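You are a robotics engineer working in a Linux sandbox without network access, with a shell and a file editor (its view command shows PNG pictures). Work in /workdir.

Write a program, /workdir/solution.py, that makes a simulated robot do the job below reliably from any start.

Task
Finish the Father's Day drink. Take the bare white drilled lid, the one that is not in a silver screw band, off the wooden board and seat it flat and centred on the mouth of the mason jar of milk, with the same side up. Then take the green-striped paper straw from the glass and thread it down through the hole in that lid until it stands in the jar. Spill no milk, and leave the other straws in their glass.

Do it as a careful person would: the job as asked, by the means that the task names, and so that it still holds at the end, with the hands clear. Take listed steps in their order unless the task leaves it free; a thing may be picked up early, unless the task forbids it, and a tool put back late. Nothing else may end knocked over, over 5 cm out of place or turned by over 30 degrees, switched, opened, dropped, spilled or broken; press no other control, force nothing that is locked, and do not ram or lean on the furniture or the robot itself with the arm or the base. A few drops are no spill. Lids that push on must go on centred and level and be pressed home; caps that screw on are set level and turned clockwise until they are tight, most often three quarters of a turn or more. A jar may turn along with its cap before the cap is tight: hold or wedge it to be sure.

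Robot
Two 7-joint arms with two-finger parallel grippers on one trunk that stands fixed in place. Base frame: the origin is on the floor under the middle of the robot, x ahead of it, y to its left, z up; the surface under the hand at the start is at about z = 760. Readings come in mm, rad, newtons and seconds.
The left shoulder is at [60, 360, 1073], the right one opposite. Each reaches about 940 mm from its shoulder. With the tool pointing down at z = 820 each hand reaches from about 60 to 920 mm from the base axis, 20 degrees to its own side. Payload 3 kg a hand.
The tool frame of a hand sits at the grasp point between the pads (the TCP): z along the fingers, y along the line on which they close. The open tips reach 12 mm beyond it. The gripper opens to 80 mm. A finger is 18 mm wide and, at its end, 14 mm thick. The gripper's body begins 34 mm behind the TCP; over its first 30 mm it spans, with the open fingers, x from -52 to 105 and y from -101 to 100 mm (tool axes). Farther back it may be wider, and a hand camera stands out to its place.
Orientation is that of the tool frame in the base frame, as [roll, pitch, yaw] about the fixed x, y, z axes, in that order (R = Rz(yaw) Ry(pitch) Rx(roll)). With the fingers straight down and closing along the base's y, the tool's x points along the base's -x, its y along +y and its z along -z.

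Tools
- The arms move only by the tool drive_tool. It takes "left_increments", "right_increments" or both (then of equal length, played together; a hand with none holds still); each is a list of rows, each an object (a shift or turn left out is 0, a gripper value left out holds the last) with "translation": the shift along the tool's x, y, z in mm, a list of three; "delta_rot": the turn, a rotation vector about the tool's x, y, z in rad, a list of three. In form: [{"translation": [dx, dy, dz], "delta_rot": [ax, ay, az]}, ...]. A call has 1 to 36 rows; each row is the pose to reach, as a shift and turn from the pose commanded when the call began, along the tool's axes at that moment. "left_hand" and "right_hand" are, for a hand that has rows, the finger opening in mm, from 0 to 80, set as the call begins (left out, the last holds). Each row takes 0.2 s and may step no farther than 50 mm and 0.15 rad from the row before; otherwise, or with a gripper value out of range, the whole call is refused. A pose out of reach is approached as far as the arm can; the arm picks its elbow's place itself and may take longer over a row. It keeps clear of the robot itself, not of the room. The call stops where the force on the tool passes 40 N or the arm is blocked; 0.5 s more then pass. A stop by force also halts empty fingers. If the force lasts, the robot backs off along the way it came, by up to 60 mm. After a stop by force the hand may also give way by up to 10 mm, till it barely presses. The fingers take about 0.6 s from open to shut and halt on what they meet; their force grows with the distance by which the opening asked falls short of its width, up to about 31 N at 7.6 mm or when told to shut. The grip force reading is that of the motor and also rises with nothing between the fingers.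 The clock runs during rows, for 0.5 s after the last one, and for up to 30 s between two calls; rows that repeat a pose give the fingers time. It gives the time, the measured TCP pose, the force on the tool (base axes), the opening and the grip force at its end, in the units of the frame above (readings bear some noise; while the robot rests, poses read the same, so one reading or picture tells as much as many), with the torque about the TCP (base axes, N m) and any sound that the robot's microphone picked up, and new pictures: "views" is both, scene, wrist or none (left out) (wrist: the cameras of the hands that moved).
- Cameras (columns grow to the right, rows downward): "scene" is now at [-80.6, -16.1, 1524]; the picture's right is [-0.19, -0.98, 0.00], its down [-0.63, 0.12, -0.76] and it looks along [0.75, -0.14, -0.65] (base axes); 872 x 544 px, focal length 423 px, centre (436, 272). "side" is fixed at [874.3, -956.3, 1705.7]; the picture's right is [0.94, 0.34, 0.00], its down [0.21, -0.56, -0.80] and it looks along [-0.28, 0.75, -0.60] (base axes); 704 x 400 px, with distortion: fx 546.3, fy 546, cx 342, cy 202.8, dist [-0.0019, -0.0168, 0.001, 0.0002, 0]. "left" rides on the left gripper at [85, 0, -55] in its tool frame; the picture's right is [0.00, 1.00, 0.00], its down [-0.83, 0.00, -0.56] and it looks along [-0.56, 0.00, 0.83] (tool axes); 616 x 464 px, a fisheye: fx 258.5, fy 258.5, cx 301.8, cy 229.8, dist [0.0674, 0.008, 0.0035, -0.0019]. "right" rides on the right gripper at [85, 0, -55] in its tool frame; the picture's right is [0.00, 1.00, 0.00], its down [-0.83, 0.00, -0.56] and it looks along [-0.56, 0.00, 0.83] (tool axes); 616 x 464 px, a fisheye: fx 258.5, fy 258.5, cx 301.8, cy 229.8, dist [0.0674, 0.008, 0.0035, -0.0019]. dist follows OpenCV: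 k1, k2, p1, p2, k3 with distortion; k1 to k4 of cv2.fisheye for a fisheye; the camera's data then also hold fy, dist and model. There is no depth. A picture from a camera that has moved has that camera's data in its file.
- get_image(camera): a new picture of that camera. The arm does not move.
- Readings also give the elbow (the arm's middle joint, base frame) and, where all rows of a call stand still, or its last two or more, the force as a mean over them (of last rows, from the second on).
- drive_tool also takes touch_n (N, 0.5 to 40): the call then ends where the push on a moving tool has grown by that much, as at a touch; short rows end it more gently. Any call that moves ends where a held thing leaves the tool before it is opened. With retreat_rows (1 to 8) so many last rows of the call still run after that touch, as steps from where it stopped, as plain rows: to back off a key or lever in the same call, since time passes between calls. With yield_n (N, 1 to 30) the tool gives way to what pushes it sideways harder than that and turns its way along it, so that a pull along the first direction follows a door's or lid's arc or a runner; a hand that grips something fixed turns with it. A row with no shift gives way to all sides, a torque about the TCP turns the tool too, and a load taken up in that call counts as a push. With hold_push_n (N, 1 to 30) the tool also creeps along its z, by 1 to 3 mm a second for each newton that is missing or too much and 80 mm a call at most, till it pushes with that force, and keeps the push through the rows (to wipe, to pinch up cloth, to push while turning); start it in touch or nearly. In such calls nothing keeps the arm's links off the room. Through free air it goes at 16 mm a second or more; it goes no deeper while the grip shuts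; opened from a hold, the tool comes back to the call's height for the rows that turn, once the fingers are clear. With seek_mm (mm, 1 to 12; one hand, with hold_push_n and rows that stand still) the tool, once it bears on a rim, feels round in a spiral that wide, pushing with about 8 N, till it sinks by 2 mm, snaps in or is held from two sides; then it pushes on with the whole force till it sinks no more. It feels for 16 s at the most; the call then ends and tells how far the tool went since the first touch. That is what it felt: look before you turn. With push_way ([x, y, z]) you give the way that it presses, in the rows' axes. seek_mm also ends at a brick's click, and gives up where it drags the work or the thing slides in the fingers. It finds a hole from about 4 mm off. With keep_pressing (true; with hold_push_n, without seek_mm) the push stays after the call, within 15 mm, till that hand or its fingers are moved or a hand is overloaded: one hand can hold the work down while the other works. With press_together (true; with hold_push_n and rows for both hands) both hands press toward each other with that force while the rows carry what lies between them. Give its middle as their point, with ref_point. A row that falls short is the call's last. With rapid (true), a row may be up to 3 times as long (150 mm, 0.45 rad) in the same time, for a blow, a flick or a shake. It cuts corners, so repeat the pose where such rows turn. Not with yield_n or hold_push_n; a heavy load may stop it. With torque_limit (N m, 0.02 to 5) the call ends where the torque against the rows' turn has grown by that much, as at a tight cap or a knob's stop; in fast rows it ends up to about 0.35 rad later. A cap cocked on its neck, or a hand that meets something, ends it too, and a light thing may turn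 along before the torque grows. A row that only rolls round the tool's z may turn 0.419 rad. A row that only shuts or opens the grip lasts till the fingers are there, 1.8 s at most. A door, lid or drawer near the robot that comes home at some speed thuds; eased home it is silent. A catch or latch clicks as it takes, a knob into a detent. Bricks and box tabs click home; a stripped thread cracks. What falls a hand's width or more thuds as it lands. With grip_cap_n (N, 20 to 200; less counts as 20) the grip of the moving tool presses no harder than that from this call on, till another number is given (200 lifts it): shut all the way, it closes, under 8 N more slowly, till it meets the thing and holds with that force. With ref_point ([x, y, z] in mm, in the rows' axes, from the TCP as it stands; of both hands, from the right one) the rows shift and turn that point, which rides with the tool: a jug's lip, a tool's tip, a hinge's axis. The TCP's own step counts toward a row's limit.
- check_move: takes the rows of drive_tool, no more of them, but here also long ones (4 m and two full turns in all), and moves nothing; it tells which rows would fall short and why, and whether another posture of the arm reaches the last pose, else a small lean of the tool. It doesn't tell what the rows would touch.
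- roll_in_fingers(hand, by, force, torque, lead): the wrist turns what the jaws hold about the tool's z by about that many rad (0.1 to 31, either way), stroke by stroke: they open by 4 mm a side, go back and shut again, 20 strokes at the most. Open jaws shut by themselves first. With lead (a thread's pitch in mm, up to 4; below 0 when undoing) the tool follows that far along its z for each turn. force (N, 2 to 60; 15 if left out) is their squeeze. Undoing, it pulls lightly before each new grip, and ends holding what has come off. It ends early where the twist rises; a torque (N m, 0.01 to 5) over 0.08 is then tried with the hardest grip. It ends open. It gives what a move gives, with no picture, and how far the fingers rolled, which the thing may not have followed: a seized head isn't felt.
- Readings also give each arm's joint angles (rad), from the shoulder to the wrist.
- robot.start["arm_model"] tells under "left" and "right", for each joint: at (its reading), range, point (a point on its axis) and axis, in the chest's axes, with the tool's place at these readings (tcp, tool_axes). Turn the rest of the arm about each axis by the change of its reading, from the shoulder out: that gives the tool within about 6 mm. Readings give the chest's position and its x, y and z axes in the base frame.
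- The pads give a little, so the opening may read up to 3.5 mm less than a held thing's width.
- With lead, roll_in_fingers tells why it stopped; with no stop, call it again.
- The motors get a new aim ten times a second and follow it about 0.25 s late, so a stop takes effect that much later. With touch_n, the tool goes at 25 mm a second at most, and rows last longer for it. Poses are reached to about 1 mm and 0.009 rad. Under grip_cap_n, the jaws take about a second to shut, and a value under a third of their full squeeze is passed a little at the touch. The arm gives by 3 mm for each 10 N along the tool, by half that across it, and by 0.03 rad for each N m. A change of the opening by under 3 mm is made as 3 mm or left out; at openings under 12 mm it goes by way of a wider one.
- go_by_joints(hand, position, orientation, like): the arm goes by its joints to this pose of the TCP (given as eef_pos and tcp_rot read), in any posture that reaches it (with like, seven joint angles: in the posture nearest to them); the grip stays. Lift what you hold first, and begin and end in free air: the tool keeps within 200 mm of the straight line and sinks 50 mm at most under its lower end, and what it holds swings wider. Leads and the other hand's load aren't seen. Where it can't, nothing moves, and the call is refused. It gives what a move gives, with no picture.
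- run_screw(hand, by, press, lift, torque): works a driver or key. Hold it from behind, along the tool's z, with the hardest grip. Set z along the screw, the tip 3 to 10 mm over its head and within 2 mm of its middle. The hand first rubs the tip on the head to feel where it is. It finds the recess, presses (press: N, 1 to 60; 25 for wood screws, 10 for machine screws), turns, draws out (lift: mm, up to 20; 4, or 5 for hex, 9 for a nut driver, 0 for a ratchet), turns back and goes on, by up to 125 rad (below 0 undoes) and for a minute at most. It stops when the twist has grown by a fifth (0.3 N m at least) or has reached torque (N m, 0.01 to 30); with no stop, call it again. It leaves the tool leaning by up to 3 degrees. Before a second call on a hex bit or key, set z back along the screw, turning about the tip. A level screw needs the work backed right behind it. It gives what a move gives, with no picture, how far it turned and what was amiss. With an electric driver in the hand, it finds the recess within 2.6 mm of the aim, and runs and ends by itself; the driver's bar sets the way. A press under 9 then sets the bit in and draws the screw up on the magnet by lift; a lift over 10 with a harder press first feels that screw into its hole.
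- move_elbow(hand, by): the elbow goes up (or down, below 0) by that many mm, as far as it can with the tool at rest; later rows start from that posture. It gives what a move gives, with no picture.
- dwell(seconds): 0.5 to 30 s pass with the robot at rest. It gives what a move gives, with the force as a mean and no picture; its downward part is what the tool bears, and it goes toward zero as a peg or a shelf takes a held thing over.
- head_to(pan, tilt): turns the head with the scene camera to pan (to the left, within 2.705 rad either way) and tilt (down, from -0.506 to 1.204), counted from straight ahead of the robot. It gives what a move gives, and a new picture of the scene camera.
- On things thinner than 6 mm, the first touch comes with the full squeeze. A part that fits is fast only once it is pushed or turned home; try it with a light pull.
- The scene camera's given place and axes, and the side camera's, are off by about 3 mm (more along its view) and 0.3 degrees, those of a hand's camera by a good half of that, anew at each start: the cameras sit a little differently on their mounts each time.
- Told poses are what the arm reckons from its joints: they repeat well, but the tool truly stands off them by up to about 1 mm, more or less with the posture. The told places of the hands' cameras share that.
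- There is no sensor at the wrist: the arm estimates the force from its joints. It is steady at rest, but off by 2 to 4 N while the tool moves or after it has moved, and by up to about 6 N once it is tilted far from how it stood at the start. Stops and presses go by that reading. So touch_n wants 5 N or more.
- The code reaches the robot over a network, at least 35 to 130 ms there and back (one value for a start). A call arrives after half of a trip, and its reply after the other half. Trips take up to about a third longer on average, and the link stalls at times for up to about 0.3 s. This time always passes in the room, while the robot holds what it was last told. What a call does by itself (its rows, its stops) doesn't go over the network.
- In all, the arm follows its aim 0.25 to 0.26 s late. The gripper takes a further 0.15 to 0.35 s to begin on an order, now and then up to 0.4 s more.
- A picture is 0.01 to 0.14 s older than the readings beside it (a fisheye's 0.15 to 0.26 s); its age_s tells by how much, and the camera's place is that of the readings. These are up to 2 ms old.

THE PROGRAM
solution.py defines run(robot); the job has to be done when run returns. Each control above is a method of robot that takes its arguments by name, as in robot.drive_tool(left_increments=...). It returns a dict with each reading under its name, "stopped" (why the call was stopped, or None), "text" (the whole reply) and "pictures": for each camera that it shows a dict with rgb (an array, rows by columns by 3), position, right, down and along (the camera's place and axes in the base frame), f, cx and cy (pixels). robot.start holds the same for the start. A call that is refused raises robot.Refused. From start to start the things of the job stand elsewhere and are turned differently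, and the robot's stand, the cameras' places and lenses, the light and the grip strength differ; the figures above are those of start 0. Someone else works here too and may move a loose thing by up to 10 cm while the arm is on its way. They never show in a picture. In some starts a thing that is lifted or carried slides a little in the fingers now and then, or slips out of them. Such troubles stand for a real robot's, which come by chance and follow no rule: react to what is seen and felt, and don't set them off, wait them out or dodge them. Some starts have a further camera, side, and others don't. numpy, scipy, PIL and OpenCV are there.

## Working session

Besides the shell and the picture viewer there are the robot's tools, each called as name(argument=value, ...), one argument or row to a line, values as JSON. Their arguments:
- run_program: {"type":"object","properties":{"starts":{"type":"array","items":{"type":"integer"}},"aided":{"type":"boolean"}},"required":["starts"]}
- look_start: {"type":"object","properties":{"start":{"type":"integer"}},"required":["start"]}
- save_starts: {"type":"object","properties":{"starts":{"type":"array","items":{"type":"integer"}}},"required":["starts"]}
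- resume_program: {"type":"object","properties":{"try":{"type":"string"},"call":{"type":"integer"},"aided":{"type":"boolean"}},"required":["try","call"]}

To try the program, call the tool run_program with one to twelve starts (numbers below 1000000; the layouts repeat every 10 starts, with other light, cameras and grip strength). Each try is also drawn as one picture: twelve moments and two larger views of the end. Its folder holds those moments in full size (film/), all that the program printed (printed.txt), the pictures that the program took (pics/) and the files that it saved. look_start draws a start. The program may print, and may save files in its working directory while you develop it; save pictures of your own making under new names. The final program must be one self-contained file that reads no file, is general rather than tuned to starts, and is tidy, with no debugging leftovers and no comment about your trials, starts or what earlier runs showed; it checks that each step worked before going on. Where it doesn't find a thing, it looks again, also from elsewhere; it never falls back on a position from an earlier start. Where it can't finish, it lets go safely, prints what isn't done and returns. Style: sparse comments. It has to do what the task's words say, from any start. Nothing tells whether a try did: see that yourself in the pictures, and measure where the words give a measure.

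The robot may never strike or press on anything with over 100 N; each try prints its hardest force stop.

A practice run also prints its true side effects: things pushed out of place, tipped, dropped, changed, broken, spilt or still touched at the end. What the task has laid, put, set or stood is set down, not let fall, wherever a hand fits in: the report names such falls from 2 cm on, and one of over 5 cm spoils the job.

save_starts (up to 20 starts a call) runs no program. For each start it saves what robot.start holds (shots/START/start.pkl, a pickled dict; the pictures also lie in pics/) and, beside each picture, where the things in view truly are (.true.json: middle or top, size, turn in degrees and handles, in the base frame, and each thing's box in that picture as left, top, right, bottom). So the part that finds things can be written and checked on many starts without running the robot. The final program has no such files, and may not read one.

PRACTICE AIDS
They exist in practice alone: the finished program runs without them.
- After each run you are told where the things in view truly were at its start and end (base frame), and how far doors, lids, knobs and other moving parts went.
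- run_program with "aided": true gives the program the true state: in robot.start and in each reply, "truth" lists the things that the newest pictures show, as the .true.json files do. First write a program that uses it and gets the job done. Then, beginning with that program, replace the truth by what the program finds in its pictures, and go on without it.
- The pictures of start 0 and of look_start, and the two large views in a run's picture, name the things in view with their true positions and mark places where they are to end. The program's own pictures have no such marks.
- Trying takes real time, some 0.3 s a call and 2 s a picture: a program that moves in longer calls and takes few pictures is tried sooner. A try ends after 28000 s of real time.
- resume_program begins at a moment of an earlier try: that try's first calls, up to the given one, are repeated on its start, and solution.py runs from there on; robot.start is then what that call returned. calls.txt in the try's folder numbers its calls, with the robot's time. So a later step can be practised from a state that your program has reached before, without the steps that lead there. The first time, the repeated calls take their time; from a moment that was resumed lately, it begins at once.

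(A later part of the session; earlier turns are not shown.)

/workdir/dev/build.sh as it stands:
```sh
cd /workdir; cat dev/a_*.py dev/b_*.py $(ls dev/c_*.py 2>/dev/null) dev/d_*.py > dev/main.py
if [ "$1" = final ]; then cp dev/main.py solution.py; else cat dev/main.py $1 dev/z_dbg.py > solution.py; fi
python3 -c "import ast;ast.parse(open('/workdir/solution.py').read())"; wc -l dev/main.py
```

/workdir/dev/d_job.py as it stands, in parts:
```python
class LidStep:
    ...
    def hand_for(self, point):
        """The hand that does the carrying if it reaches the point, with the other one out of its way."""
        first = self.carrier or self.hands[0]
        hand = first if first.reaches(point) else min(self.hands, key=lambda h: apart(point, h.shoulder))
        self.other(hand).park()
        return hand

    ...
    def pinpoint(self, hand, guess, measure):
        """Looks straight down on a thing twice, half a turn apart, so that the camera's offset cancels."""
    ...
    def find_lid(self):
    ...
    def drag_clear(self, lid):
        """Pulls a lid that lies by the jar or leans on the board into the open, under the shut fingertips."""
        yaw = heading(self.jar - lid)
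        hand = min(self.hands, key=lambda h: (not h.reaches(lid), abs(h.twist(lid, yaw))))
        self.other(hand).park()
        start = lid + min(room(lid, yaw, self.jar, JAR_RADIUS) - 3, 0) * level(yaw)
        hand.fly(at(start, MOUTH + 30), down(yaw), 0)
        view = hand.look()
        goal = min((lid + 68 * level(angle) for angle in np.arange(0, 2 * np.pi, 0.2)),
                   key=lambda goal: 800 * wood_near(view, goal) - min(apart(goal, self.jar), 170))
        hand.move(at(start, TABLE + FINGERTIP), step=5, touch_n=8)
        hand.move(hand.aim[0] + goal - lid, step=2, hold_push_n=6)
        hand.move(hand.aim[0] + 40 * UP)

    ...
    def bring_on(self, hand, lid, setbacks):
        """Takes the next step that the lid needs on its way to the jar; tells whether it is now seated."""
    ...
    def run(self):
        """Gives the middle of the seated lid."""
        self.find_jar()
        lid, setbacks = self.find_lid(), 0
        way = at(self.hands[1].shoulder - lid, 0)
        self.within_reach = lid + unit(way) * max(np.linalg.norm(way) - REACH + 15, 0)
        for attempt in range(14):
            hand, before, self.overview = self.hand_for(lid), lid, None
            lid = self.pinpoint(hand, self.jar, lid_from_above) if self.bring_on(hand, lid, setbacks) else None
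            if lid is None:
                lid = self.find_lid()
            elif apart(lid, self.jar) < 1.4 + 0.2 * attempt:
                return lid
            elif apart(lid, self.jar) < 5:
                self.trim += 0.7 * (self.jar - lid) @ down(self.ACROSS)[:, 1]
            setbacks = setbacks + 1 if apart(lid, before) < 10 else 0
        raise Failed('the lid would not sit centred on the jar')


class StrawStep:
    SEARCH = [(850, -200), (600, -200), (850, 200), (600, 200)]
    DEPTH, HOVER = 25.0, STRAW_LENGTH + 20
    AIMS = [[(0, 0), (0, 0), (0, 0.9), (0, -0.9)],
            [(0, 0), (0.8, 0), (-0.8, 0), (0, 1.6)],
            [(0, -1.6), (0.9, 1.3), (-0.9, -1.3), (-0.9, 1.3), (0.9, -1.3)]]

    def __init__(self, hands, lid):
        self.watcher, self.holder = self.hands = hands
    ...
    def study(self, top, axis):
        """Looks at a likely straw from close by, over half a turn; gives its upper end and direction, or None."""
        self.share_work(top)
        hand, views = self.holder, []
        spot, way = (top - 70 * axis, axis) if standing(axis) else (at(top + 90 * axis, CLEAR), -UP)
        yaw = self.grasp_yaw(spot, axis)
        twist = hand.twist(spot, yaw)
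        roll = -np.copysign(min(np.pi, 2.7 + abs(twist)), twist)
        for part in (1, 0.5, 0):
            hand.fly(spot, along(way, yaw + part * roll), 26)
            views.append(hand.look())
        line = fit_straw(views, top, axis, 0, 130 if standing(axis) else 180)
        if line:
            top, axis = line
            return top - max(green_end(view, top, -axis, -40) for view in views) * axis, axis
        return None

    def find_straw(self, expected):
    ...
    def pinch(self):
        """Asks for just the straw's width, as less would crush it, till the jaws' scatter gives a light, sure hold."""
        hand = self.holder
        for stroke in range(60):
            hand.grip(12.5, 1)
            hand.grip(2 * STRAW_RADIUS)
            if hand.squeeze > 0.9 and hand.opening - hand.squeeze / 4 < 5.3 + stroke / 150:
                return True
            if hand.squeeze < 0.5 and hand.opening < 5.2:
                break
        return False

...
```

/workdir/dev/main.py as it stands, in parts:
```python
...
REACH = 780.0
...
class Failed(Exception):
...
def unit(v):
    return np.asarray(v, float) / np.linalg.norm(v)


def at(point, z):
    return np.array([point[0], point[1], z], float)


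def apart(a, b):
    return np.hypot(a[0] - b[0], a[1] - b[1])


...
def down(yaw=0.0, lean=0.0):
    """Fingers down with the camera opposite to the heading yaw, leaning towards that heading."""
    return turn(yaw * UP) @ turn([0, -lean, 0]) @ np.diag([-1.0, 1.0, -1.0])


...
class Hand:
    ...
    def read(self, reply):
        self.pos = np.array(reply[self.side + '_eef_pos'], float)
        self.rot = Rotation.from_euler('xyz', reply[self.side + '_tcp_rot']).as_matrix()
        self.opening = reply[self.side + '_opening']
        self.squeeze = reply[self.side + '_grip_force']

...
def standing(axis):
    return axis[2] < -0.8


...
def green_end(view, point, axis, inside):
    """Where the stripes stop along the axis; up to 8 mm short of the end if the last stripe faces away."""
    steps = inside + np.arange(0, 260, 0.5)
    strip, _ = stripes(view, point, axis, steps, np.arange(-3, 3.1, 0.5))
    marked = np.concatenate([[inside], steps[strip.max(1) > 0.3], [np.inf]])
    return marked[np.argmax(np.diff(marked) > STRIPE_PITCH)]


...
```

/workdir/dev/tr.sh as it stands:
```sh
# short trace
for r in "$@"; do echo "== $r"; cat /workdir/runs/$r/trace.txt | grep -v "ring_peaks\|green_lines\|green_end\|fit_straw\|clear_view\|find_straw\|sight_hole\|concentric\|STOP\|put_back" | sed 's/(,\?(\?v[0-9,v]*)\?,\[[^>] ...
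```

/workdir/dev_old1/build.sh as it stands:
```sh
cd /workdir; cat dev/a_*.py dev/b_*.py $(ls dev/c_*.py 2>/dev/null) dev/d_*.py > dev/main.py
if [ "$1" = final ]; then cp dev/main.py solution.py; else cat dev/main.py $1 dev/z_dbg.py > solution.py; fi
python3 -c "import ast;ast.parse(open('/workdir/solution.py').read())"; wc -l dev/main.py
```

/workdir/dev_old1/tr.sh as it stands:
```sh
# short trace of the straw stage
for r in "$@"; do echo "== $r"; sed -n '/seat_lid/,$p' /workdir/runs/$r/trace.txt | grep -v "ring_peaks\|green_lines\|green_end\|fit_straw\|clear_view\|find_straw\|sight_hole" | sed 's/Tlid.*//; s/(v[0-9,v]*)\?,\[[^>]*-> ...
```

```bash
cd /workdir/dev; python3 - <<'E'
s=open('d_job.py').read()
s=s.replace("step=2, hold_push_n=6)","step=2, hold_push_n=4.5)")
old=s[s.index("        lid, setbacks = self.find_lid(), 0"):s.index("class StrawStep")]
new='''        lid, setbacks, tolerance = self.find_lid(), 0, 1.4
        way = at(self.hands[1].shoulder - lid, 0)
        self.within_reach = lid + unit(way) * max(np.linalg.norm(way) - REACH + 15, 0)
        for _ in range(20):
            hand, before, self.overview = self.hand_for(lid), lid, None
            lid = self.pinpoint(hand, self.jar, lid_from_above) if self.bring_on(hand, lid, setbacks) else None
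            if lid is None:
                lid = self.find_lid()
            elif apart(lid, self.jar) < tolerance:
                return lid
            elif apart(lid, self.jar) < 5:
                self.trim += 0.7 * (self.jar - lid) @ down(self.ACROSS)[:, 1]
                tolerance += 0.25
            setbacks = setbacks + 1 if apart(lid, before) < 10 else 0
        raise Failed('the lid would not sit centred on the jar')


'''
s=s.replace(old,new)
s=s.replace('''            if hand.squeeze < 0.5 and hand.opening < 5.2:
                break
''','''            empty, blocked = hand.squeeze < 0.5 and hand.opening < 5.2, hand.squeeze > 5 and hand.opening > 8
            if empty or blocked:
                break
''')
s=s.replace('''            top, axis = line
            return top - max(green_end(view, top, -axis, -40) for view in views) * axis, axis
''','''            top, axis = line
            _, middle, most = sorted(green_end(view, top, -axis, -40) for view in views)
            return top - (most if standing(axis) else middle) * axis, axis
''')
open('d_job.py','w').write(s)
E
cd ..; bash dev/build.sh; grep -n "green_end" runs/057_start22/trace.txt | sed -n 8,20p | sed 's/  */ /g' | cut -c1-130
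```

```text
905 dev/main.py
100: 642.6 green_end (v43,[ 608.6 -199.3 762.5],[-0.718 -0.688 -0.106],-40) -> 133.50 
101: 642.6 green_end (v44,[ 608.6 -199.3 762.5],[-0.718 -0.688 -0.106],-40) -> 133.50 
102: 642.6 green_end (v45,[ 608.6 -199.3 762.5],[-0.718 -0.688 -0.106],-40) -> 219.50 
111: 671.4 green_end (v49,[ 662.3 -148. 770.2],[0.728 0.681 0.076],-40) -> -2.00 
112: 671.4 green_end (v50,[ 662.3 -148. 770.2],[0.728 0.681 0.076],-40) -> -3.50 
113: 671.4 green_end (v51,[ 662.3 -148. 770.2],[0.728 0.681 0.076],-40) -> -3.00 
131: 782.1 green_end (v55,[ 462.3 -132.3 1098.6],[ 0.002 0.088 -0.996],80) -> 177.00 
136: 785.0 green_end (v57,[ 464.4 -116.4 1075.5],[-0.001 0. -1. ],80) -> 176.50 
144: 790.0 green_end (v60,[ 465.3 -117.3 1084.3],[-0. 0.001 -1. ],80) -> 166.50 
151: 796.5 green_end (v63,[ 464.8 -116.9 1038.2],[-0. -0.005 -1. ],80) -> 149.50 
158: 822.4 green_end (v65,[ 464.9 -121.6 962. ],[-0.006 0.015 1. ],-40) -> -9.50 
159: 822.4 green_end (v66,[ 464.9 -121.6 962. ],[-0.006 0.015 1. ],-40) -> -5.50 
160: 822.4 green_end (v67,[ 464.9 -121.6 962. ],[-0.006 0.015 1. ],-40) -> -3.50 
```

run_program(
  starts=[50,51,52,53,54,55,56,57,58,59],
)

```text
start 50: the program ran to its end; ended at 171 s after 98 calls; force stops 0; side effects: none; picture: runs/059_start50/film.png
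truly, at the start (base frame, mm): drilled jar lid middle [550.0, 170.0, 795.0], turned -90.0 degrees; mason jar middle [461.0, -98.0, 821.0], turned -115.0 degrees; paper straw middle [852.0, -226.0, 858.0], turned -156.0 degrees; bottle cap middle [510.0, -430.0, 977.0], turned -105.0 degrees; original almond milk bottle middle [510.0, -430.0, 871.0], turned -105.0 degrees; centre punch middle [666.0, -348.0, 765.0], turned -15.0 degrees; clippers handle middle [663.0, -200.0, 765.0], turned to 20.0 degrees (shut 0.0, open 20.0); wire clippers middle [699.0, -212.0, 765.0], turned 70.0 degrees; paper straw middle [853.0, -194.0, 859.0], turned 110.0 degrees; paper straw middle [887.0, -227.0, 859.0], turned -70.0 degrees; screw band middle [653.0, 83.0, 801.0], turned -15.0 degrees; kitchen scale tare button middle [664.0, -570.0, 779.0], slid to -0.0 (shut 0.0, open 2.0); paper straw middle [888.0, -194.0, 858.0], turned 24.0 degrees; kitchen scale middle [750.0, -515.0, 769.0], turned -90.0 degrees; pilot-holed jar lid middle [653.0, 83.0, 796.0], turned -15.0 degrees; pine backing board middle [591.0, 240.0, 776.0], turned -90.0 degrees
truly, at the end (base frame, mm): drilled jar lid middle [461.0, -98.0, 882.0], turned -90.0 degrees; mason jar middle [461.0, -98.0, 821.0], turned -115.0 degrees; paper straw middle [461.0, -97.0, 863.0], turned -67.0 degrees; bottle cap middle [510.0, -430.0, 977.0], turned -105.0 degrees; original almond milk bottle middle [510.0, -430.0, 871.0], turned -105.0 degrees; chalk marker middle [532.0, 531.0, 768.0], turned -86.0 degrees; marker cap middle [582.0, 535.0, 768.0], turned -86.0 degrees; tall chalkboard sticker middle [491.0, 610.0, 761.0], turned -94.0 degrees; pine backing board middle [591.0, 240.0, 776.0], turned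 -90.0 degrees
truly, parts that move: clippers handle turns from 0 (shut) to 20 (open) degrees: 20 at the start, 20 to 20 on the way, 20 at the end; kitchen scale tare button slides from 0 (shut) to 2 (open) mm: -0 at the start, -0 to -0 on the way, -0 at the end; drill chuck turns from 0 (shut) to 360 (open) degrees: -0 at the start, -0 to -0 on the way, -0 at the end; drill speed switch slides from 0 (shut) to 9 (open) mm: 0 at the start, 0 to 0 on the way, 0 at the end; drill direction switch slides from -4 (shut) to 4 (open) mm: 4 at the start, 4 to 4 on the way, 4 at the end; drill trigger slides from 0 (shut) to 7 (open) mm: -0 at the start, -0 to -0 on the way, -0 at the end
t=171 pics=32 real=232

start 51: the program ran to its end; ended at 267 s after 133 calls; force stops 0; side effects: none; picture: runs/059_start51/film.png
truly, at the start (base frame, mm): drilled jar lid middle [650.0, 220.0, 795.0], turned -90.0 degrees; mason jar middle [604.0, -231.0, 821.0], turned -24.0 degrees; paper straw middle [952.0, -176.0, 858.0], turned -156.0 degrees; bottle cap middle [610.0, -380.0, 977.0], turned -105.0 degrees; original almond milk bottle middle [610.0, -380.0, 871.0], turned -105.0 degrees; screw band middle [753.0, 133.0, 801.0], turned -15.0 degrees; pilot-holed jar lid middle [753.0, 133.0, 796.0], turned -15.0 degrees; pine backing board middle [691.0, 290.0, 776.0], turned -90.0 degrees; drill chuck middle [853.0, 144.0, 796.0], turned to -0.0 degrees (shut 0.0, open 360.0); centre punch middle [766.0, -298.0, 765.0], turned -15.0 degrees; kitchen scale tare button middle [764.0, -520.0, 779.0], slid to -0.0 (shut 0.0, open 2.0)
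truly, at the end (base frame, mm): drilled jar lid middle [605.0, -231.0, 882.0], turned -60.0 degrees; mason jar middle [604.0, -231.0, 821.0], turned -24.0 degrees; paper straw middle [605.0, -230.0, 863.0], turned -68.0 degrees; bottle cap middle [610.0, -380.0, 977.0], turned -105.0 degrees; original almond milk bottle middle [610.0, -380.0, 871.0], turned -105.0 degrees; chalk marker middle [632.0, 581.0, 768.0], turned -86.0 degrees
truly, parts that move: drill chuck turns from 0 (shut) to 360 (open) degrees: -0 at the start, -0 to -0 on the way, -0 at the end; kitchen scale tare button slides from 0 (shut) to 2 (open) mm: -0 at the start, -0 to -0 on the way, -0 at the end; clippers handle turns from 0 (shut) to 20 (open) degrees: 20 at the start, 20 to 20 on the way, 20 at the end; drill trigger slides from 0 (shut) to 7 (open) mm: -0 at the start, -0 to -0 on the way, -0 at the end; drill direction switch slides from -4 (shut) to 4 (open) mm: 4 at the start, 4 to 4 on the way, 4 at the end; drill speed switch slides from 0 (shut) to 9 (open) mm: 0 at the start, 0 to 0 on the way, 0 at the end
t=267 pics=38 real=356

start 52: the program ran to its end; ended at 223 s after 123 calls; force stops 0; side effects: none; picture: runs/059_start52/film.png
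truly, at the start (base frame, mm): drilled jar lid middle [550.0, 220.0, 795.0], turned -90.0 degrees; mason jar middle [466.0, -124.0, 821.0], turned 103.0 degrees; paper straw middle [852.0, -176.0, 858.0], turned -156.0 degrees; bottle cap middle [510.0, -380.0, 977.0], turned -105.0 degrees; original almond milk bottle middle [510.0, -380.0, 871.0], turned -105.0 degrees; screw band middle [653.0, 133.0, 801.0], turned -15.0 degrees; centre punch middle [666.0, -298.0, 765.0], turned -15.0 degrees; pilot-holed jar lid middle [653.0, 133.0, 796.0], turned -15.0 degrees; pine backing board middle [591.0, 290.0, 776.0], turned -90.0 degrees; clippers handle middle [663.0, -150.0, 765.0], turned to 20.0 degrees (shut 0.0, open 20.0); drill chuck middle [753.0, 144.0, 796.0], turned to -0.0 degrees (shut 0.0, open 360.0); wire clippers middle [699.0, -161.0, 765.0], turned 70.0 degrees; paper straw middle [853.0, -143.0, 859.0], turned 110.0 degrees
truly, at the end (base frame, mm): drilled jar lid middle [465.0, -125.0, 882.0], turned -90.0 degrees; mason jar middle [466.0, -124.0, 821.0], turned 103.0 degrees; paper straw middle [465.0, -125.0, 863.0], turned -68.0 degrees; bottle cap middle [510.0, -380.0, 977.0], turned -105.0 degrees; original almond milk bottle middle [510.0, -380.0, 871.0], turned -105.0 degrees; chalk marker middle [532.0, 581.0, 768.0], turned -86.0 degrees; pine backing board middle [591.0, 290.0, 776.0], turned -90.0 degrees; marker cap middle [582.0, 585.0, 768.0], turned -86.0 degrees; kitchen scale tare button middle [664.0, -520.0, 779.0], slid to -0.0 (shut 0.0, open 2.0)
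truly, parts that move: clippers handle turns from 0 (shut) to 20 (open) degrees: 20 at the start, 20 to 20 on the way, 20 at the end; drill chuck turns from 0 (shut) to 360 (open) degrees: -0 at the start, -0 to -0 on the way, -0 at the end; kitchen scale tare button slides from 0 (shut) to 2 (open) mm: -0 at the start, -0 to -0 on the way, -0 at the end; drill speed switch slides from 0 (shut) to 9 (open) mm: 0 at the start, 0 to 0 on the way, 0 at the end; drill trigger slides from 0 (shut) to 7 (open) mm: -0 at the start, -0 to -0 on the way, -0 at the end; drill direction switch slides from -4 (shut) to 4 (open) mm: 4 at the start, 4 to 4 on the way, 4 at the end
t=223 pics=36 real=291

start 53: the program ran to its end; ended at 179 s after 103 calls; force stops 0; side effects: none; picture: runs/059_start53/film.png
truly, at the start (base frame, mm): drilled jar lid middle [600.0, 170.0, 795.0], turned -90.0 degrees; mason jar middle [515.0, -103.0, 821.0], turned 158.0 degrees; paper straw middle [902.0, -226.0, 858.0], turned -156.0 degrees; bottle cap middle [560.0, -430.0, 977.0], turned -105.0 degrees; pine backing board middle [641.0, 240.0, 776.0], turned -90.0 degrees; original almond milk bottle middle [560.0, -430.0, 871.0], turned -105.0 degrees; screw band middle [703.0, 83.0, 801.0], turned -15.0 degrees; pilot-holed jar lid middle [703.0, 83.0, 796.0], turned -15.0 degrees; drill chuck middle [803.0, 94.0, 796.0], turned to -0.0 degrees (shut 0.0, open 360.0); drill trigger middle [892.0, 106.0, 795.0], slid to -0.0 (shut 0.0, open 7.0); centre punch middle [716.0, -348.0, 765.0], turned -15.0 degrees
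truly, at the end (base frame, mm): drilled jar lid middle [515.0, -103.0, 882.0], turned -90.0 degrees; mason jar middle [515.0, -103.0, 821.0], turned 158.0 degrees; paper straw middle [515.0, -102.0, 863.0], turned -67.0 degrees; bottle cap middle [560.0, -430.0, 977.0], turned -105.0 degrees; original almond milk bottle middle [560.0, -430.0, 871.0], turned -105.0 degrees; chalk marker middle [582.0, 531.0, 768.0], turned -86.0 degrees; tall chalkboard sticker middle [541.0, 610.0, 761.0], turned -94.0 degrees; marker cap middle [632.0, 535.0, 768.0], turned -86.0 degrees
truly, parts that move: drill chuck turns from 0 (shut) to 360 (open) degrees: -0 at the start, -0 to -0 on the way, -0 at the end; drill trigger slides from 0 (shut) to 7 (open) mm: -0 at the start, -0 to -0 on the way, -0 at the end; clippers handle turns from 0 (shut) to 20 (open) degrees: 20 at the start, 20 to 20 on the way, 20 at the end; drill speed switch slides from 0 (shut) to 9 (open) mm: 0 at the start, 0 to 0 on the way, 0 at the end; drill direction switch slides from -4 (shut) to 4 (open) mm: 4 at the start, 4 to 4 on the way, 4 at the end; kitchen scale tare button slides from 0 (shut) to 2 (open) mm: -0 at the start, -0 to -0 on the way, -0 at the end
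t=179 pics=33 real=242

start 54: the program ran to its end; ended at 177 s after 99 calls; force stops 0; side effects: none; picture: runs/059_start54/film.png
truly, at the start (base frame, mm): drilled jar lid middle [550.0, 220.0, 795.0], turned -90.0 degrees; mason jar middle [525.0, -175.0, 821.0], turned -49.0 degrees; paper straw middle [852.0, -176.0, 858.0], turned -156.0 degrees; bottle cap middle [510.0, -380.0, 977.0], turned -105.0 degrees; original almond milk bottle middle [510.0, -380.0, 871.0], turned -105.0 degrees; screw band middle [653.0, 133.0, 801.0], turned -15.0 degrees; pilot-holed jar lid middle [653.0, 133.0, 796.0], turned -15.0 degrees; pine backing board middle [591.0, 290.0, 776.0], turned -90.0 degrees; drill chuck middle [753.0, 144.0, 796.0], turned to -0.0 degrees (shut 0.0, open 360.0); drill trigger middle [842.0, 156.0, 795.0], slid to -0.0 (shut 0.0, open 7.0); drill speed switch middle [815.0, 81.0, 794.0], slid to 0.0 (shut 0.0, open 9.0); centre punch middle [666.0, -298.0, 765.0], turned -15.0 degrees; cordless drill middle [868.0, 155.0, 794.0], turned 153.0 degrees
truly, at the end (base frame, mm): drilled jar lid middle [524.0, -174.0, 882.0], turned -90.0 degrees; mason jar middle [525.0, -175.0, 821.0], turned -49.0 degrees; paper straw middle [524.0, -174.0, 863.0], turned -68.0 degrees; bottle cap middle [510.0, -380.0, 977.0], turned -105.0 degrees; original almond milk bottle middle [510.0, -380.0, 871.0], turned -105.0 degrees; chalk marker middle [532.0, 581.0, 768.0], turned -86.0 degrees; pine backing board middle [591.0, 290.0, 776.0], turned -90.0 degrees; marker cap middle [582.0, 585.0, 768.0], turned -86.0 degrees; kitchen scale tare button middle [664.0, -520.0, 779.0], slid to -0.0 (shut 0.0, open 2.0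)
truly, parts that move: drill chuck turns from 0 (shut) to 360 (open) degrees: -0 at the start, -0 to -0 on the way, -0 at the end; drill trigger slides from 0 (shut) to 7 (open) mm: -0 at the start, -0 to -0 on the way, -0 at the end; drill speed switch slides from 0 (shut) to 9 (open) mm: 0 at the start, 0 to 0 on the way, 0 at the end; kitchen scale tare button slides from 0 (shut) to 2 (open) mm: -0 at the start, -0 to -0 on the way, -0 at the end; clippers handle turns from 0 (shut) to 20 (open) degrees: 20 at the start, 20 to 20 on the way, 20 at the end; drill direction switch slides from -4 (shut) to 4 (open) mm: 4 at the start, 4 to 4 on the way, 4 at the end
t=177 pics=30 real=232

start 55: the program ran to its end; ended at 400 s after 198 calls; force stops 0; side effects: none; picture: runs/059_start55/film.png
truly, at the start (base frame, mm): drilled jar lid middle [600.0, 170.0, 795.0], turned -90.0 degrees; mason jar middle [512.0, -81.0, 821.0], turned 7.0 degrees; paper straw middle [902.0, -226.0, 858.0], turned -156.0 degrees; bottle cap middle [560.0, -430.0, 977.0], turned -105.0 degrees; pine backing board middle [641.0, 240.0, 776.0], turned -90.0 degrees; original almond milk bottle middle [560.0, -430.0, 871.0], turned -105.0 degrees; screw band middle [703.0, 83.0, 801.0], turned -15.0 degrees; pilot-holed jar lid middle [703.0, 83.0, 796.0], turned -15.0 degrees; drill chuck middle [803.0, 94.0, 796.0], turned to -0.0 degrees (shut 0.0, open 360.0)
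truly, at the end (base frame, mm): drilled jar lid middle [512.0, -82.0, 882.0], turned -120.0 degrees; mason jar middle [512.0, -81.0, 821.0], turned 7.0 degrees; paper straw middle [512.0, -82.0, 863.0], turned -67.0 degrees; bottle cap middle [560.0, -430.0, 977.0], turned -105.0 degrees; original almond milk bottle middle [560.0, -430.0, 871.0], turned -105.0 degrees; chalk marker middle [582.0, 531.0, 768.0], turned -86.0 degrees; tall chalkboard sticker middle [541.0, 610.0, 761.0], turned -94.0 degrees; marker cap middle [632.0, 535.0, 768.0], turned -86.0 degrees
truly, parts that move: drill chuck turns from 0 (shut) to 360 (open) degrees: -0 at the start, -0 to -0 on the way, -0 at the end; clippers handle turns from 0 (shut) to 20 (open) degrees: 20 at the start, 20 to 20 on the way, 20 at the end; drill speed switch slides from 0 (shut) to 9 (open) mm: 0 at the start, 0 to 0 on the way, 0 at the end; drill trigger slides from 0 (shut) to 7 (open) mm: -0 at the start, -0 to -0 on the way, -0 at the end; drill direction switch slides from -4 (shut) to 4 (open) mm: 4 at the start, 4 to 4 on the way, 4 at the end; kitchen scale tare button slides from 0 (shut) to 2 (open) mm: -0 at the start, -0 to -0 on the way, -0 at the end
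t=400 pics=60 real=497

start 56: the program ran to its end; ended at 158 s after 82 calls; force stops 0; side effects: none; picture: runs/059_start56/film.png
truly, at the start (base frame, mm): drilled jar lid middle [600.0, 220.0, 795.0], turned -90.0 degrees; mason jar middle [495.0, -94.0, 821.0], turned -82.0 degrees; paper straw middle [902.0, -176.0, 858.0], turned -156.0 degrees; bottle cap middle [560.0, -380.0, 977.0], turned -105.0 degrees; original almond milk bottle middle [560.0, -380.0, 871.0], turned -105.0 degrees; centre punch middle [716.0, -298.0, 765.0], turned -15.0 degrees; kitchen scale tare button middle [714.0, -520.0, 779.0], slid to -0.0 (shut 0.0, open 2.0); clippers handle middle [713.0, -150.0, 765.0], turned to 20.0 degrees (shut 0.0, open 20.0); wire clippers middle [749.0, -162.0, 765.0], turned 70.0 degrees; kitchen scale middle [800.0, -465.0, 769.0], turned -90.0 degrees; screw band middle [703.0, 133.0, 801.0], turned -15.0 degrees; pine backing board middle [641.0, 290.0, 776.0], turned -90.0 degrees; pilot-holed jar lid middle [703.0, 133.0, 796.0], turned -15.0 degrees
truly, at the end (base frame, mm): drilled jar lid middle [496.0, -94.0, 882.0], turned -76.0 degrees; mason jar middle [495.0, -94.0, 821.0], turned -82.0 degrees; paper straw middle [495.0, -95.0, 863.0], turned -84.0 degrees; bottle cap middle [560.0, -380.0, 977.0], turned -105.0 degrees; original almond milk bottle middle [560.0, -380.0, 871.0], turned -105.0 degrees; chalk marker middle [582.0, 581.0, 768.0], turned -86.0 degrees; pine backing board middle [641.0, 290.0, 776.0], turned -90.0 degrees
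truly, parts that move: kitchen scale tare button slides from 0 (shut) to 2 (open) mm: -0 at the start, -0 to -0 on the way, -0 at the end; clippers handle turns from 0 (shut) to 20 (open) degrees: 20 at the start, 20 to 20 on the way, 20 at the end; drill chuck turns from 0 (shut) to 360 (open) degrees: -0 at the start, -0 to -0 on the way, -0 at the end; drill speed switch slides from 0 (shut) to 9 (open) mm: 0 at the start, 0 to 0 on the way, 0 at the end; drill trigger slides from 0 (shut) to 7 (open) mm: -0 at the start, -0 to -0 on the way, -0 at the end; drill direction switch slides from -4 (shut) to 4 (open) mm: 4 at the start, 4 to 4 on the way, 4 at the end
t=158 pics=32 real=200

start 57: the program ran to its end; ended at 172 s after 95 calls; force stops 0; side effects: none; picture: runs/059_start57/film.png
truly, at the start (base frame, mm): drilled jar lid middle [600.0, 170.0, 795.0], turned -90.0 degrees; mason jar middle [480.0, -78.0, 821.0], turned 159.0 degrees; paper straw middle [902.0, -226.0, 858.0], turned -156.0 degrees; bottle cap middle [560.0, -430.0, 977.0], turned -105.0 degrees; screw band middle [703.0, 83.0, 801.0], turned -15.0 degrees; pilot-holed jar lid middle [703.0, 83.0, 796.0], turned -15.0 degrees; original almond milk bottle middle [560.0, -430.0, 871.0], turned -105.0 degrees; pine backing board middle [641.0, 240.0, 776.0], turned -90.0 degrees; drill chuck middle [803.0, 94.0, 796.0], turned to -0.0 degrees (shut 0.0, open 360.0); drill speed switch middle [865.0, 31.0, 794.0], slid to 0.0 (shut 0.0, open 9.0); drill trigger middle [892.0, 106.0, 795.0], slid to -0.0 (shut 0.0, open 7.0); cordless drill middle [918.0, 105.0, 794.0], turned 153.0 degrees; clippers handle middle [713.0, -200.0, 765.0], turned to 20.0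 degrees (shut 0.0, open 20.0); wire clippers middle [749.0, -211.0, 765.0], turned 70.0 degrees; centre punch middle [716.0, -348.0, 765.0], turned -15.0 degrees; battery pack middle [966.0, 188.0, 794.0], turned 153.0 degrees
truly, at the end (base frame, mm): drilled jar lid middle [481.0, -78.0, 882.0], turned -85.0 degrees; mason jar middle [480.0, -78.0, 821.0], turned 159.0 degrees; paper straw middle [482.0, -79.0, 863.0], turned -67.0 degrees; bottle cap middle [560.0, -430.0, 977.0], turned -105.0 degrees; original almond milk bottle middle [560.0, -430.0, 871.0], turned -105.0 degrees; chalk marker middle [582.0, 531.0, 768.0], turned -86.0 degrees; tall chalkboard sticker middle [541.0, 610.0, 761.0], turned -94.0 degrees; marker cap middle [632.0, 535.0, 768.0], turned -86.0 degrees
truly, parts that move: drill chuck turns from 0 (shut) to 360 (open) degrees: -0 at the start, -0 to -0 on the way, -0 at the end; drill speed switch slides from 0 (shut) to 9 (open) mm: 0 at the start, 0 to 0 on the way, 0 at the end; drill trigger slides from 0 (shut) to 7 (open) mm: -0 at the start, -0 to -0 on the way, -0 at the end; clippers handle turns from 0 (shut) to 20 (open) degrees: 20 at the start, 20 to 20 on the way, 20 at the end; drill direction switch slides from -4 (shut) to 4 (open) mm: 4 at the start, 4 to 4 on the way, 4 at the end; kitchen scale tare button slides from 0 (shut) to 2 (open) mm: -0 at the start, -0 to -0 on the way, -0 at the end
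t=172 pics=30 real=225

start 58: the program ran to its end; ended at 201 s after 122 calls; force stops 0; side effects: none; picture: runs/059_start58/film.png
truly, at the start (base frame, mm): drilled jar lid middle [550.0, 220.0, 795.0], turned -90.0 degrees; mason jar middle [456.0, -59.0, 821.0], turned -114.0 degrees; paper straw middle [852.0, -176.0, 858.0], turned -156.0 degrees; bottle cap middle [510.0, -380.0, 977.0], turned -105.0 degrees; original almond milk bottle middle [510.0, -380.0, 871.0], turned -105.0 degrees; centre punch middle [666.0, -298.0, 765.0], turned -15.0 degrees; screw band middle [653.0, 133.0, 801.0], turned -15.0 degrees; pine backing board middle [591.0, 290.0, 776.0], turned -90.0 degrees; pilot-holed jar lid middle [653.0, 133.0, 796.0], turned -15.0 degrees; paper straw middle [853.0, -143.0, 859.0], turned 110.0 degrees; wire clippers middle [699.0, -161.0, 765.0], turned 70.0 degrees; clippers handle middle [663.0, -150.0, 765.0], turned to 20.0 degrees (shut 0.0, open 20.0); paper straw middle [887.0, -177.0, 859.0], turned -70.0 degrees; paper straw middle [888.0, -144.0, 858.0], turned 24.0 degrees; kitchen scale middle [750.0, -465.0, 769.0], turned -90.0 degrees; kitchen scale tare button middle [664.0, -520.0, 779.0], slid to -0.0 (shut 0.0, open 2.0)
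truly, at the end (base frame, mm): drilled jar lid middle [455.0, -59.0, 882.0], turned -90.0 degrees; mason jar middle [456.0, -59.0, 821.0], turned -114.0 degrees; paper straw middle [456.0, -60.0, 863.0], turned -67.0 degrees; bottle cap middle [510.0, -380.0, 977.0], turned -105.0 degrees; original almond milk bottle middle [510.0, -380.0, 871.0], turned -105.0 degrees; chalk marker middle [532.0, 581.0, 768.0], turned -86.0 degrees; pine backing board middle [591.0, 290.0, 776.0], turned -90.0 degrees; marker cap middle [582.0, 585.0, 768.0], turned -86.0 degrees; kitchen scale tare button middle [664.0, -520.0, 779.0], slid to -0.0 (shut 0.0, open 2.0)
truly, parts that move: clippers handle turns from 0 (shut) to 20 (open) degrees: 20 at the start, 20 to 20 on the way, 20 at the end; kitchen scale tare button slides from 0 (shut) to 2 (open) mm: -0 at the start, -0 to -0 on the way, -0 at the end; drill chuck turns from 0 (shut) to 360 (open) degrees: -0 at the start, -0 to -0 on the way, -0 at the end; drill speed switch slides from 0 (shut) to 9 (open) mm: 0 at the start, 0 to 0 on the way, 0 at the end; drill direction switch slides from -4 (shut) to 4 (open) mm: 4 at the start, 4 to 4 on the way, 4 at the end; drill trigger slides from 0 (shut) to 7 (open) mm: -0 at the start, -0 to -0 on the way, -0 at the end
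t=201 pics=32 real=268

start 59: the program ran to its end; ended at 197 s after 117 calls; force stops 0; side effects: none; picture: runs/059_start59/film.png
truly, at the start (base frame, mm): drilled jar lid middle [650.0, 170.0, 795.0], turned -90.0 degrees; mason jar middle [680.0, -78.0, 821.0], turned 109.0 degrees; paper straw middle [952.0, -226.0, 858.0], turned -156.0 degrees; bottle cap middle [610.0, -430.0, 977.0], turned -105.0 degrees; original almond milk bottle middle [610.0, -430.0, 871.0], turned -105.0 degrees; pine backing board middle [691.0, 240.0, 776.0], turned -90.0 degrees; screw band middle [753.0, 83.0, 801.0], turned -15.0 degrees; clippers handle middle [763.0, -200.0, 765.0], turned to 20.0 degrees (shut 0.0, open 20.0); pilot-holed jar lid middle [753.0, 83.0, 796.0], turned -15.0 degrees; wire clippers middle [799.0, -212.0, 765.0], turned 70.0 degrees; centre punch middle [766.0, -348.0, 765.0], turned -15.0 degrees
truly, at the end (base frame, mm): drilled jar lid middle [680.0, -79.0, 882.0], turned -90.0 degrees; mason jar middle [680.0, -78.0, 821.0], turned 109.0 degrees; paper straw middle [680.0, -79.0, 863.0], turned -68.0 degrees; bottle cap middle [610.0, -430.0, 977.0], turned -105.0 degrees; original almond milk bottle middle [610.0, -430.0, 871.0], turned -105.0 degrees; chalk marker middle [632.0, 531.0, 768.0], turned -86.0 degrees
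truly, parts that move: clippers handle turns from 0 (shut) to 20 (open) degrees: 20 at the start, 20 to 20 on the way, 20 at the end; drill chuck turns from 0 (shut) to 360 (open) degrees: -0 at the start, -0 to -0 on the way, -0 at the end; drill speed switch slides from 0 (shut) to 9 (open) mm: 0 at the start, 0 to 0 on the way, 0 at the end; drill direction switch slides from -4 (shut) to 4 (open) mm: 4 at the start, 4 to 4 on the way, 4 at the end; drill trigger slides from 0 (shut) to 7 (open) mm: -0 at the start, -0 to -0 on the way, -0 at the end; kitchen scale tare button slides from 0 (shut) to 2 (open) mm: -0 at the start, -0 to -0 on the way, -0 at the end
t=197 pics=35 real=256
```

```bash
cd /workdir && cat dev/build.sh && wc -l dev/*.py | tail -40 && bash dev/tr.sh 059_start55 | head -150
```

```text
cd /workdir; cat dev/a_*.py dev/b_*.py $(ls dev/c_*.py 2>/dev/null) dev/d_*.py > dev/main.py
if [ "$1" = final ]; then cp dev/main.py solution.py; else cat dev/main.py $1 dev/z_dbg.py > solution.py; fi
python3 -c "import ast;ast.parse(open('/workdir/solution.py').read())"; wc -l dev/main.py
    22 dev/e14.py
    33 dev/e15.py
    19 dev/e16.py
    18 dev/e17.py
    22 dev/e18.py
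     7 dev/e19.py
    46 dev/e2.py
    37 dev/e3.py
    22 dev/e4.py
    53 dev/e5.py
    47 dev/e6.py
    15 dev/e7.py
    37 dev/e8.py
    30 dev/e9.py
     3 dev/keys.py
    41 dev/lib0.py
    68 dev/lib1.py
   905 dev/main.py
    34 dev/p1.py
    21 dev/p2.py
    27 dev/p3.py
     7 dev/v1.py
    10 dev/v2.py
    16 dev/v3.py
     9 dev/v4.py
     7 dev/v5.py
    19 dev/v6.py
    12 dev/v7.py
    31 dev/view.py
    10 dev/x1.py
    24 dev/x2.py
    31 dev/x3.py
    13 dev/x4.py
     8 dev/x5.py
    15 dev/x6.py
    47 dev/x7.py
    14 dev/x8.py
    23 dev/x9.py
    72 dev/z_dbg.py
  3032 total
== 059_start55

 11.3 pinpoint: (,left,[511.5 -76. 868. ],jar_from_above) -> [513.3 -80.4 868. ] 
 14.3 find_jar: () -> None 
 28.4 pinpoint: (,left,[600. 174.5 795. ],lid_from_above) -> [601.1 170.1 795. ] 
 28.4 find_lid: () -> [601.1 170.1 795. ] 
 44.7 short left [601.1 170.1 800. ] at [601.5 170.2 805.4] F [-0.4, 0.8, 0.7] call 18
 48.0 seal_shows -> False 
 48.0 pick_lid: (,left,[601.1 170.1 795. ],[601.1 170.1 804.9],A) -> ([-0.1 0. 10. ],False) 
 49.6 short left [513.3 -80.3 899. ] at [588.6 133.7 908.3] F [-0.9, 1.2, -0.5] call 21
 49.6 seat_lid: (,left,[-0.1 0. 10. ]) -> False 
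 55.1 lay_aside: (,left) -> None 
 55.1 bring_on: (,left,[601.1 170.1 795. ],0) -> False 
 75.2 pinpoint: (,left,[601.5 174.5 795. ],lid_from_above) -> [602.1 170.7 795. ] 
 75.2 find_lid: () -> [602.1 170.7 795. ] 
 92.4 short left [602.1 170.7 800. ] at [602.2 170.2 806.7] F [-0.3, 0.7, 0.7] call 40
 95.5 seal_shows -> False 
 95.5 pick_lid: (,left,[602.1 170.7 795. ],[602.1 170.7 806.2],A) -> ([-0.9 0. 10. ],False) 
 98.3 short left [513.3 -79.5 899. ] at [521.7 -51.2 908.6] F [0.1, 1.2, 0.1] call 43
 98.3 seat_lid: (,left,[-0.9 0. 10. ]) -> False 
 103.4 lay_aside: (,left) -> None 
 103.4 bring_on: (,left,[602.1 170.7 795. ],1) -> False 
 115.5 pinpoint: (,left,[712.5 86. 795. ],lid_from_above) -> None 
 125.5 pinpoint: (,left,[532.5 5. 762. ],lid_from_above) -> [533. -0.2 762. ] 
 125.5 find_lid: () -> [533. -0.2 762. ] 
 135.2 short left [535.9 11.9 772. ] at [536.4 11.9 775.8] F [0.0, 1.0, 0.3] call 61
 144.1 drag_clear: (,[533. -0.2 762. ]) -> None 
 144.1 bring_on: (,left,[533. -0.2 762. ],0) -> False 
 158.7 pinpoint: (,left,[712.5 89. 795. ],lid_from_above) -> None 
 168.6 pinpoint: (,left,[588. -10. 762.],lid_from_above) -> [587.8 -15.7 762. ] 
 168.6 find_lid: () -> [587.8 -15.7 762. ] 
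 178.0 short left [587.8 -15.7 772. ] at [588.5 -16. 775.9] F [-0.5, 1.0, 0.2] call 79
 187.0 drag_clear: (,[587.8 -15.7 762. ]) -> None 
 187.0 bring_on: (,left,[587.8 -15.7 762. ],0) -> False 
 209.2 pinpoint: (,left,[628.5 -13. 762. ],lid_from_above) -> [629.8 -16.1 762. ] 
 209.2 find_lid: () -> [629.8 -16.1 762. ] 
 226.9 short left [629.8 -16.1 767. ] at [630.6 -16. 772.2] F [-0.3, 1.0, 0.5] call 98
 230.0 seal_shows -> False 
 230.0 pick_lid: (,left,[629.8 -16.1 762. ],[629.8 -16.1 771.7],A) -> ([-0. 0. 10.],False) 
 232.9 jar_shift -> 0.50 
 234.8 short left [514. -80.6 886. ] at [513.2 -80.6 894. ] F [-0.4, 1.4, 0.1] call 103
 237.5 seat_lid: (,left,[-0. 0. 10.]) -> True 
 237.5 bring_on: (,left,[629.8 -16.1 762. ],0) -> True 
 248.0 pinpoint: (,left,[513.3 -80.4 882. ],lid_from_above) -> [514.9 -80.9 882. ] 
 260.4 seal_shows -> False 
 260.4 pick_lid: (,left,[514.9 -80.9 882. ],[514.9 -80.9 892. ],A) -> ([ 0.3 0. 10. ],False) 
 262.0 jar_shift -> 0.71 
 264.5 short left [512. -81. 886.] at [511.9 -81.4 891.5] F [-0.2, 1.1, 0.0] call 118
 267.1 seat_lid: (,left,[ 0.3 0. 10. ]) -> True 
 267.1 bring_on: (,left,[514.9 -80.9 882. ],0) -> True 
 277.8 pinpoint: (,left,[513.3 -80.4 882. ],lid_from_above) -> [513.4 -81.4 882. ] 
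 277.8 run: () -> [513.4 -81.4 882. ] 
 305.8 study: (,[ 862. -236.7 947.3],[ 0.406 0.131 -0.905]) -> ([ 862.2 -237.3 946.2],[ 0.41 0.135 -0.902]) 
 305.8 in_jar: (,[ 862.2 -237.3 946.2],[ 0.41 0.135 -0.902]) -> False 
 355.3 pinch: () -> True 
 361.5 draw_straw: (,[ 862.2 -237.3 946.2],[ 0.41 0.135 -0.902]) -> True 
 361.5 sight_straw: () -> ([510.1 -79.3 927.3],[ 0.005 0.009 -1. ],(v51,v52)) 
 361.5 aim_straw: (,(0,0)) -> ([ 513. -79.8 1065.5],A,v51) 
 365.4 pattern_shift (A,A) -> 0.25 
 368.9 sight_straw: () -> ([511.8 -81.8 884.7],[ 0.003 -0.007 -1. ],(v54,v55)) 
 368.9 probe_hole: (,[ 513. -79.8 1065.5],A,v51) -> True 
 368.9 feed_straw: () -> ([ 513. -79.8 1065.5],A) 
 381.3 stand_straw: (,[ 513. -79.8 1065.5],A) -> None 
 395.9 study: (,[511.1 -79.9 962. ],[-0. -0. -1.]) -> ([510.7 -80.1 959.5],[ 0.006 0.003 -1. ]) 
 395.9 in_jar: (,[510.7 -80.1 959.5],[ 0.006 0.003 -1. ]) -> True 
 395.9 run: () -> None 
```

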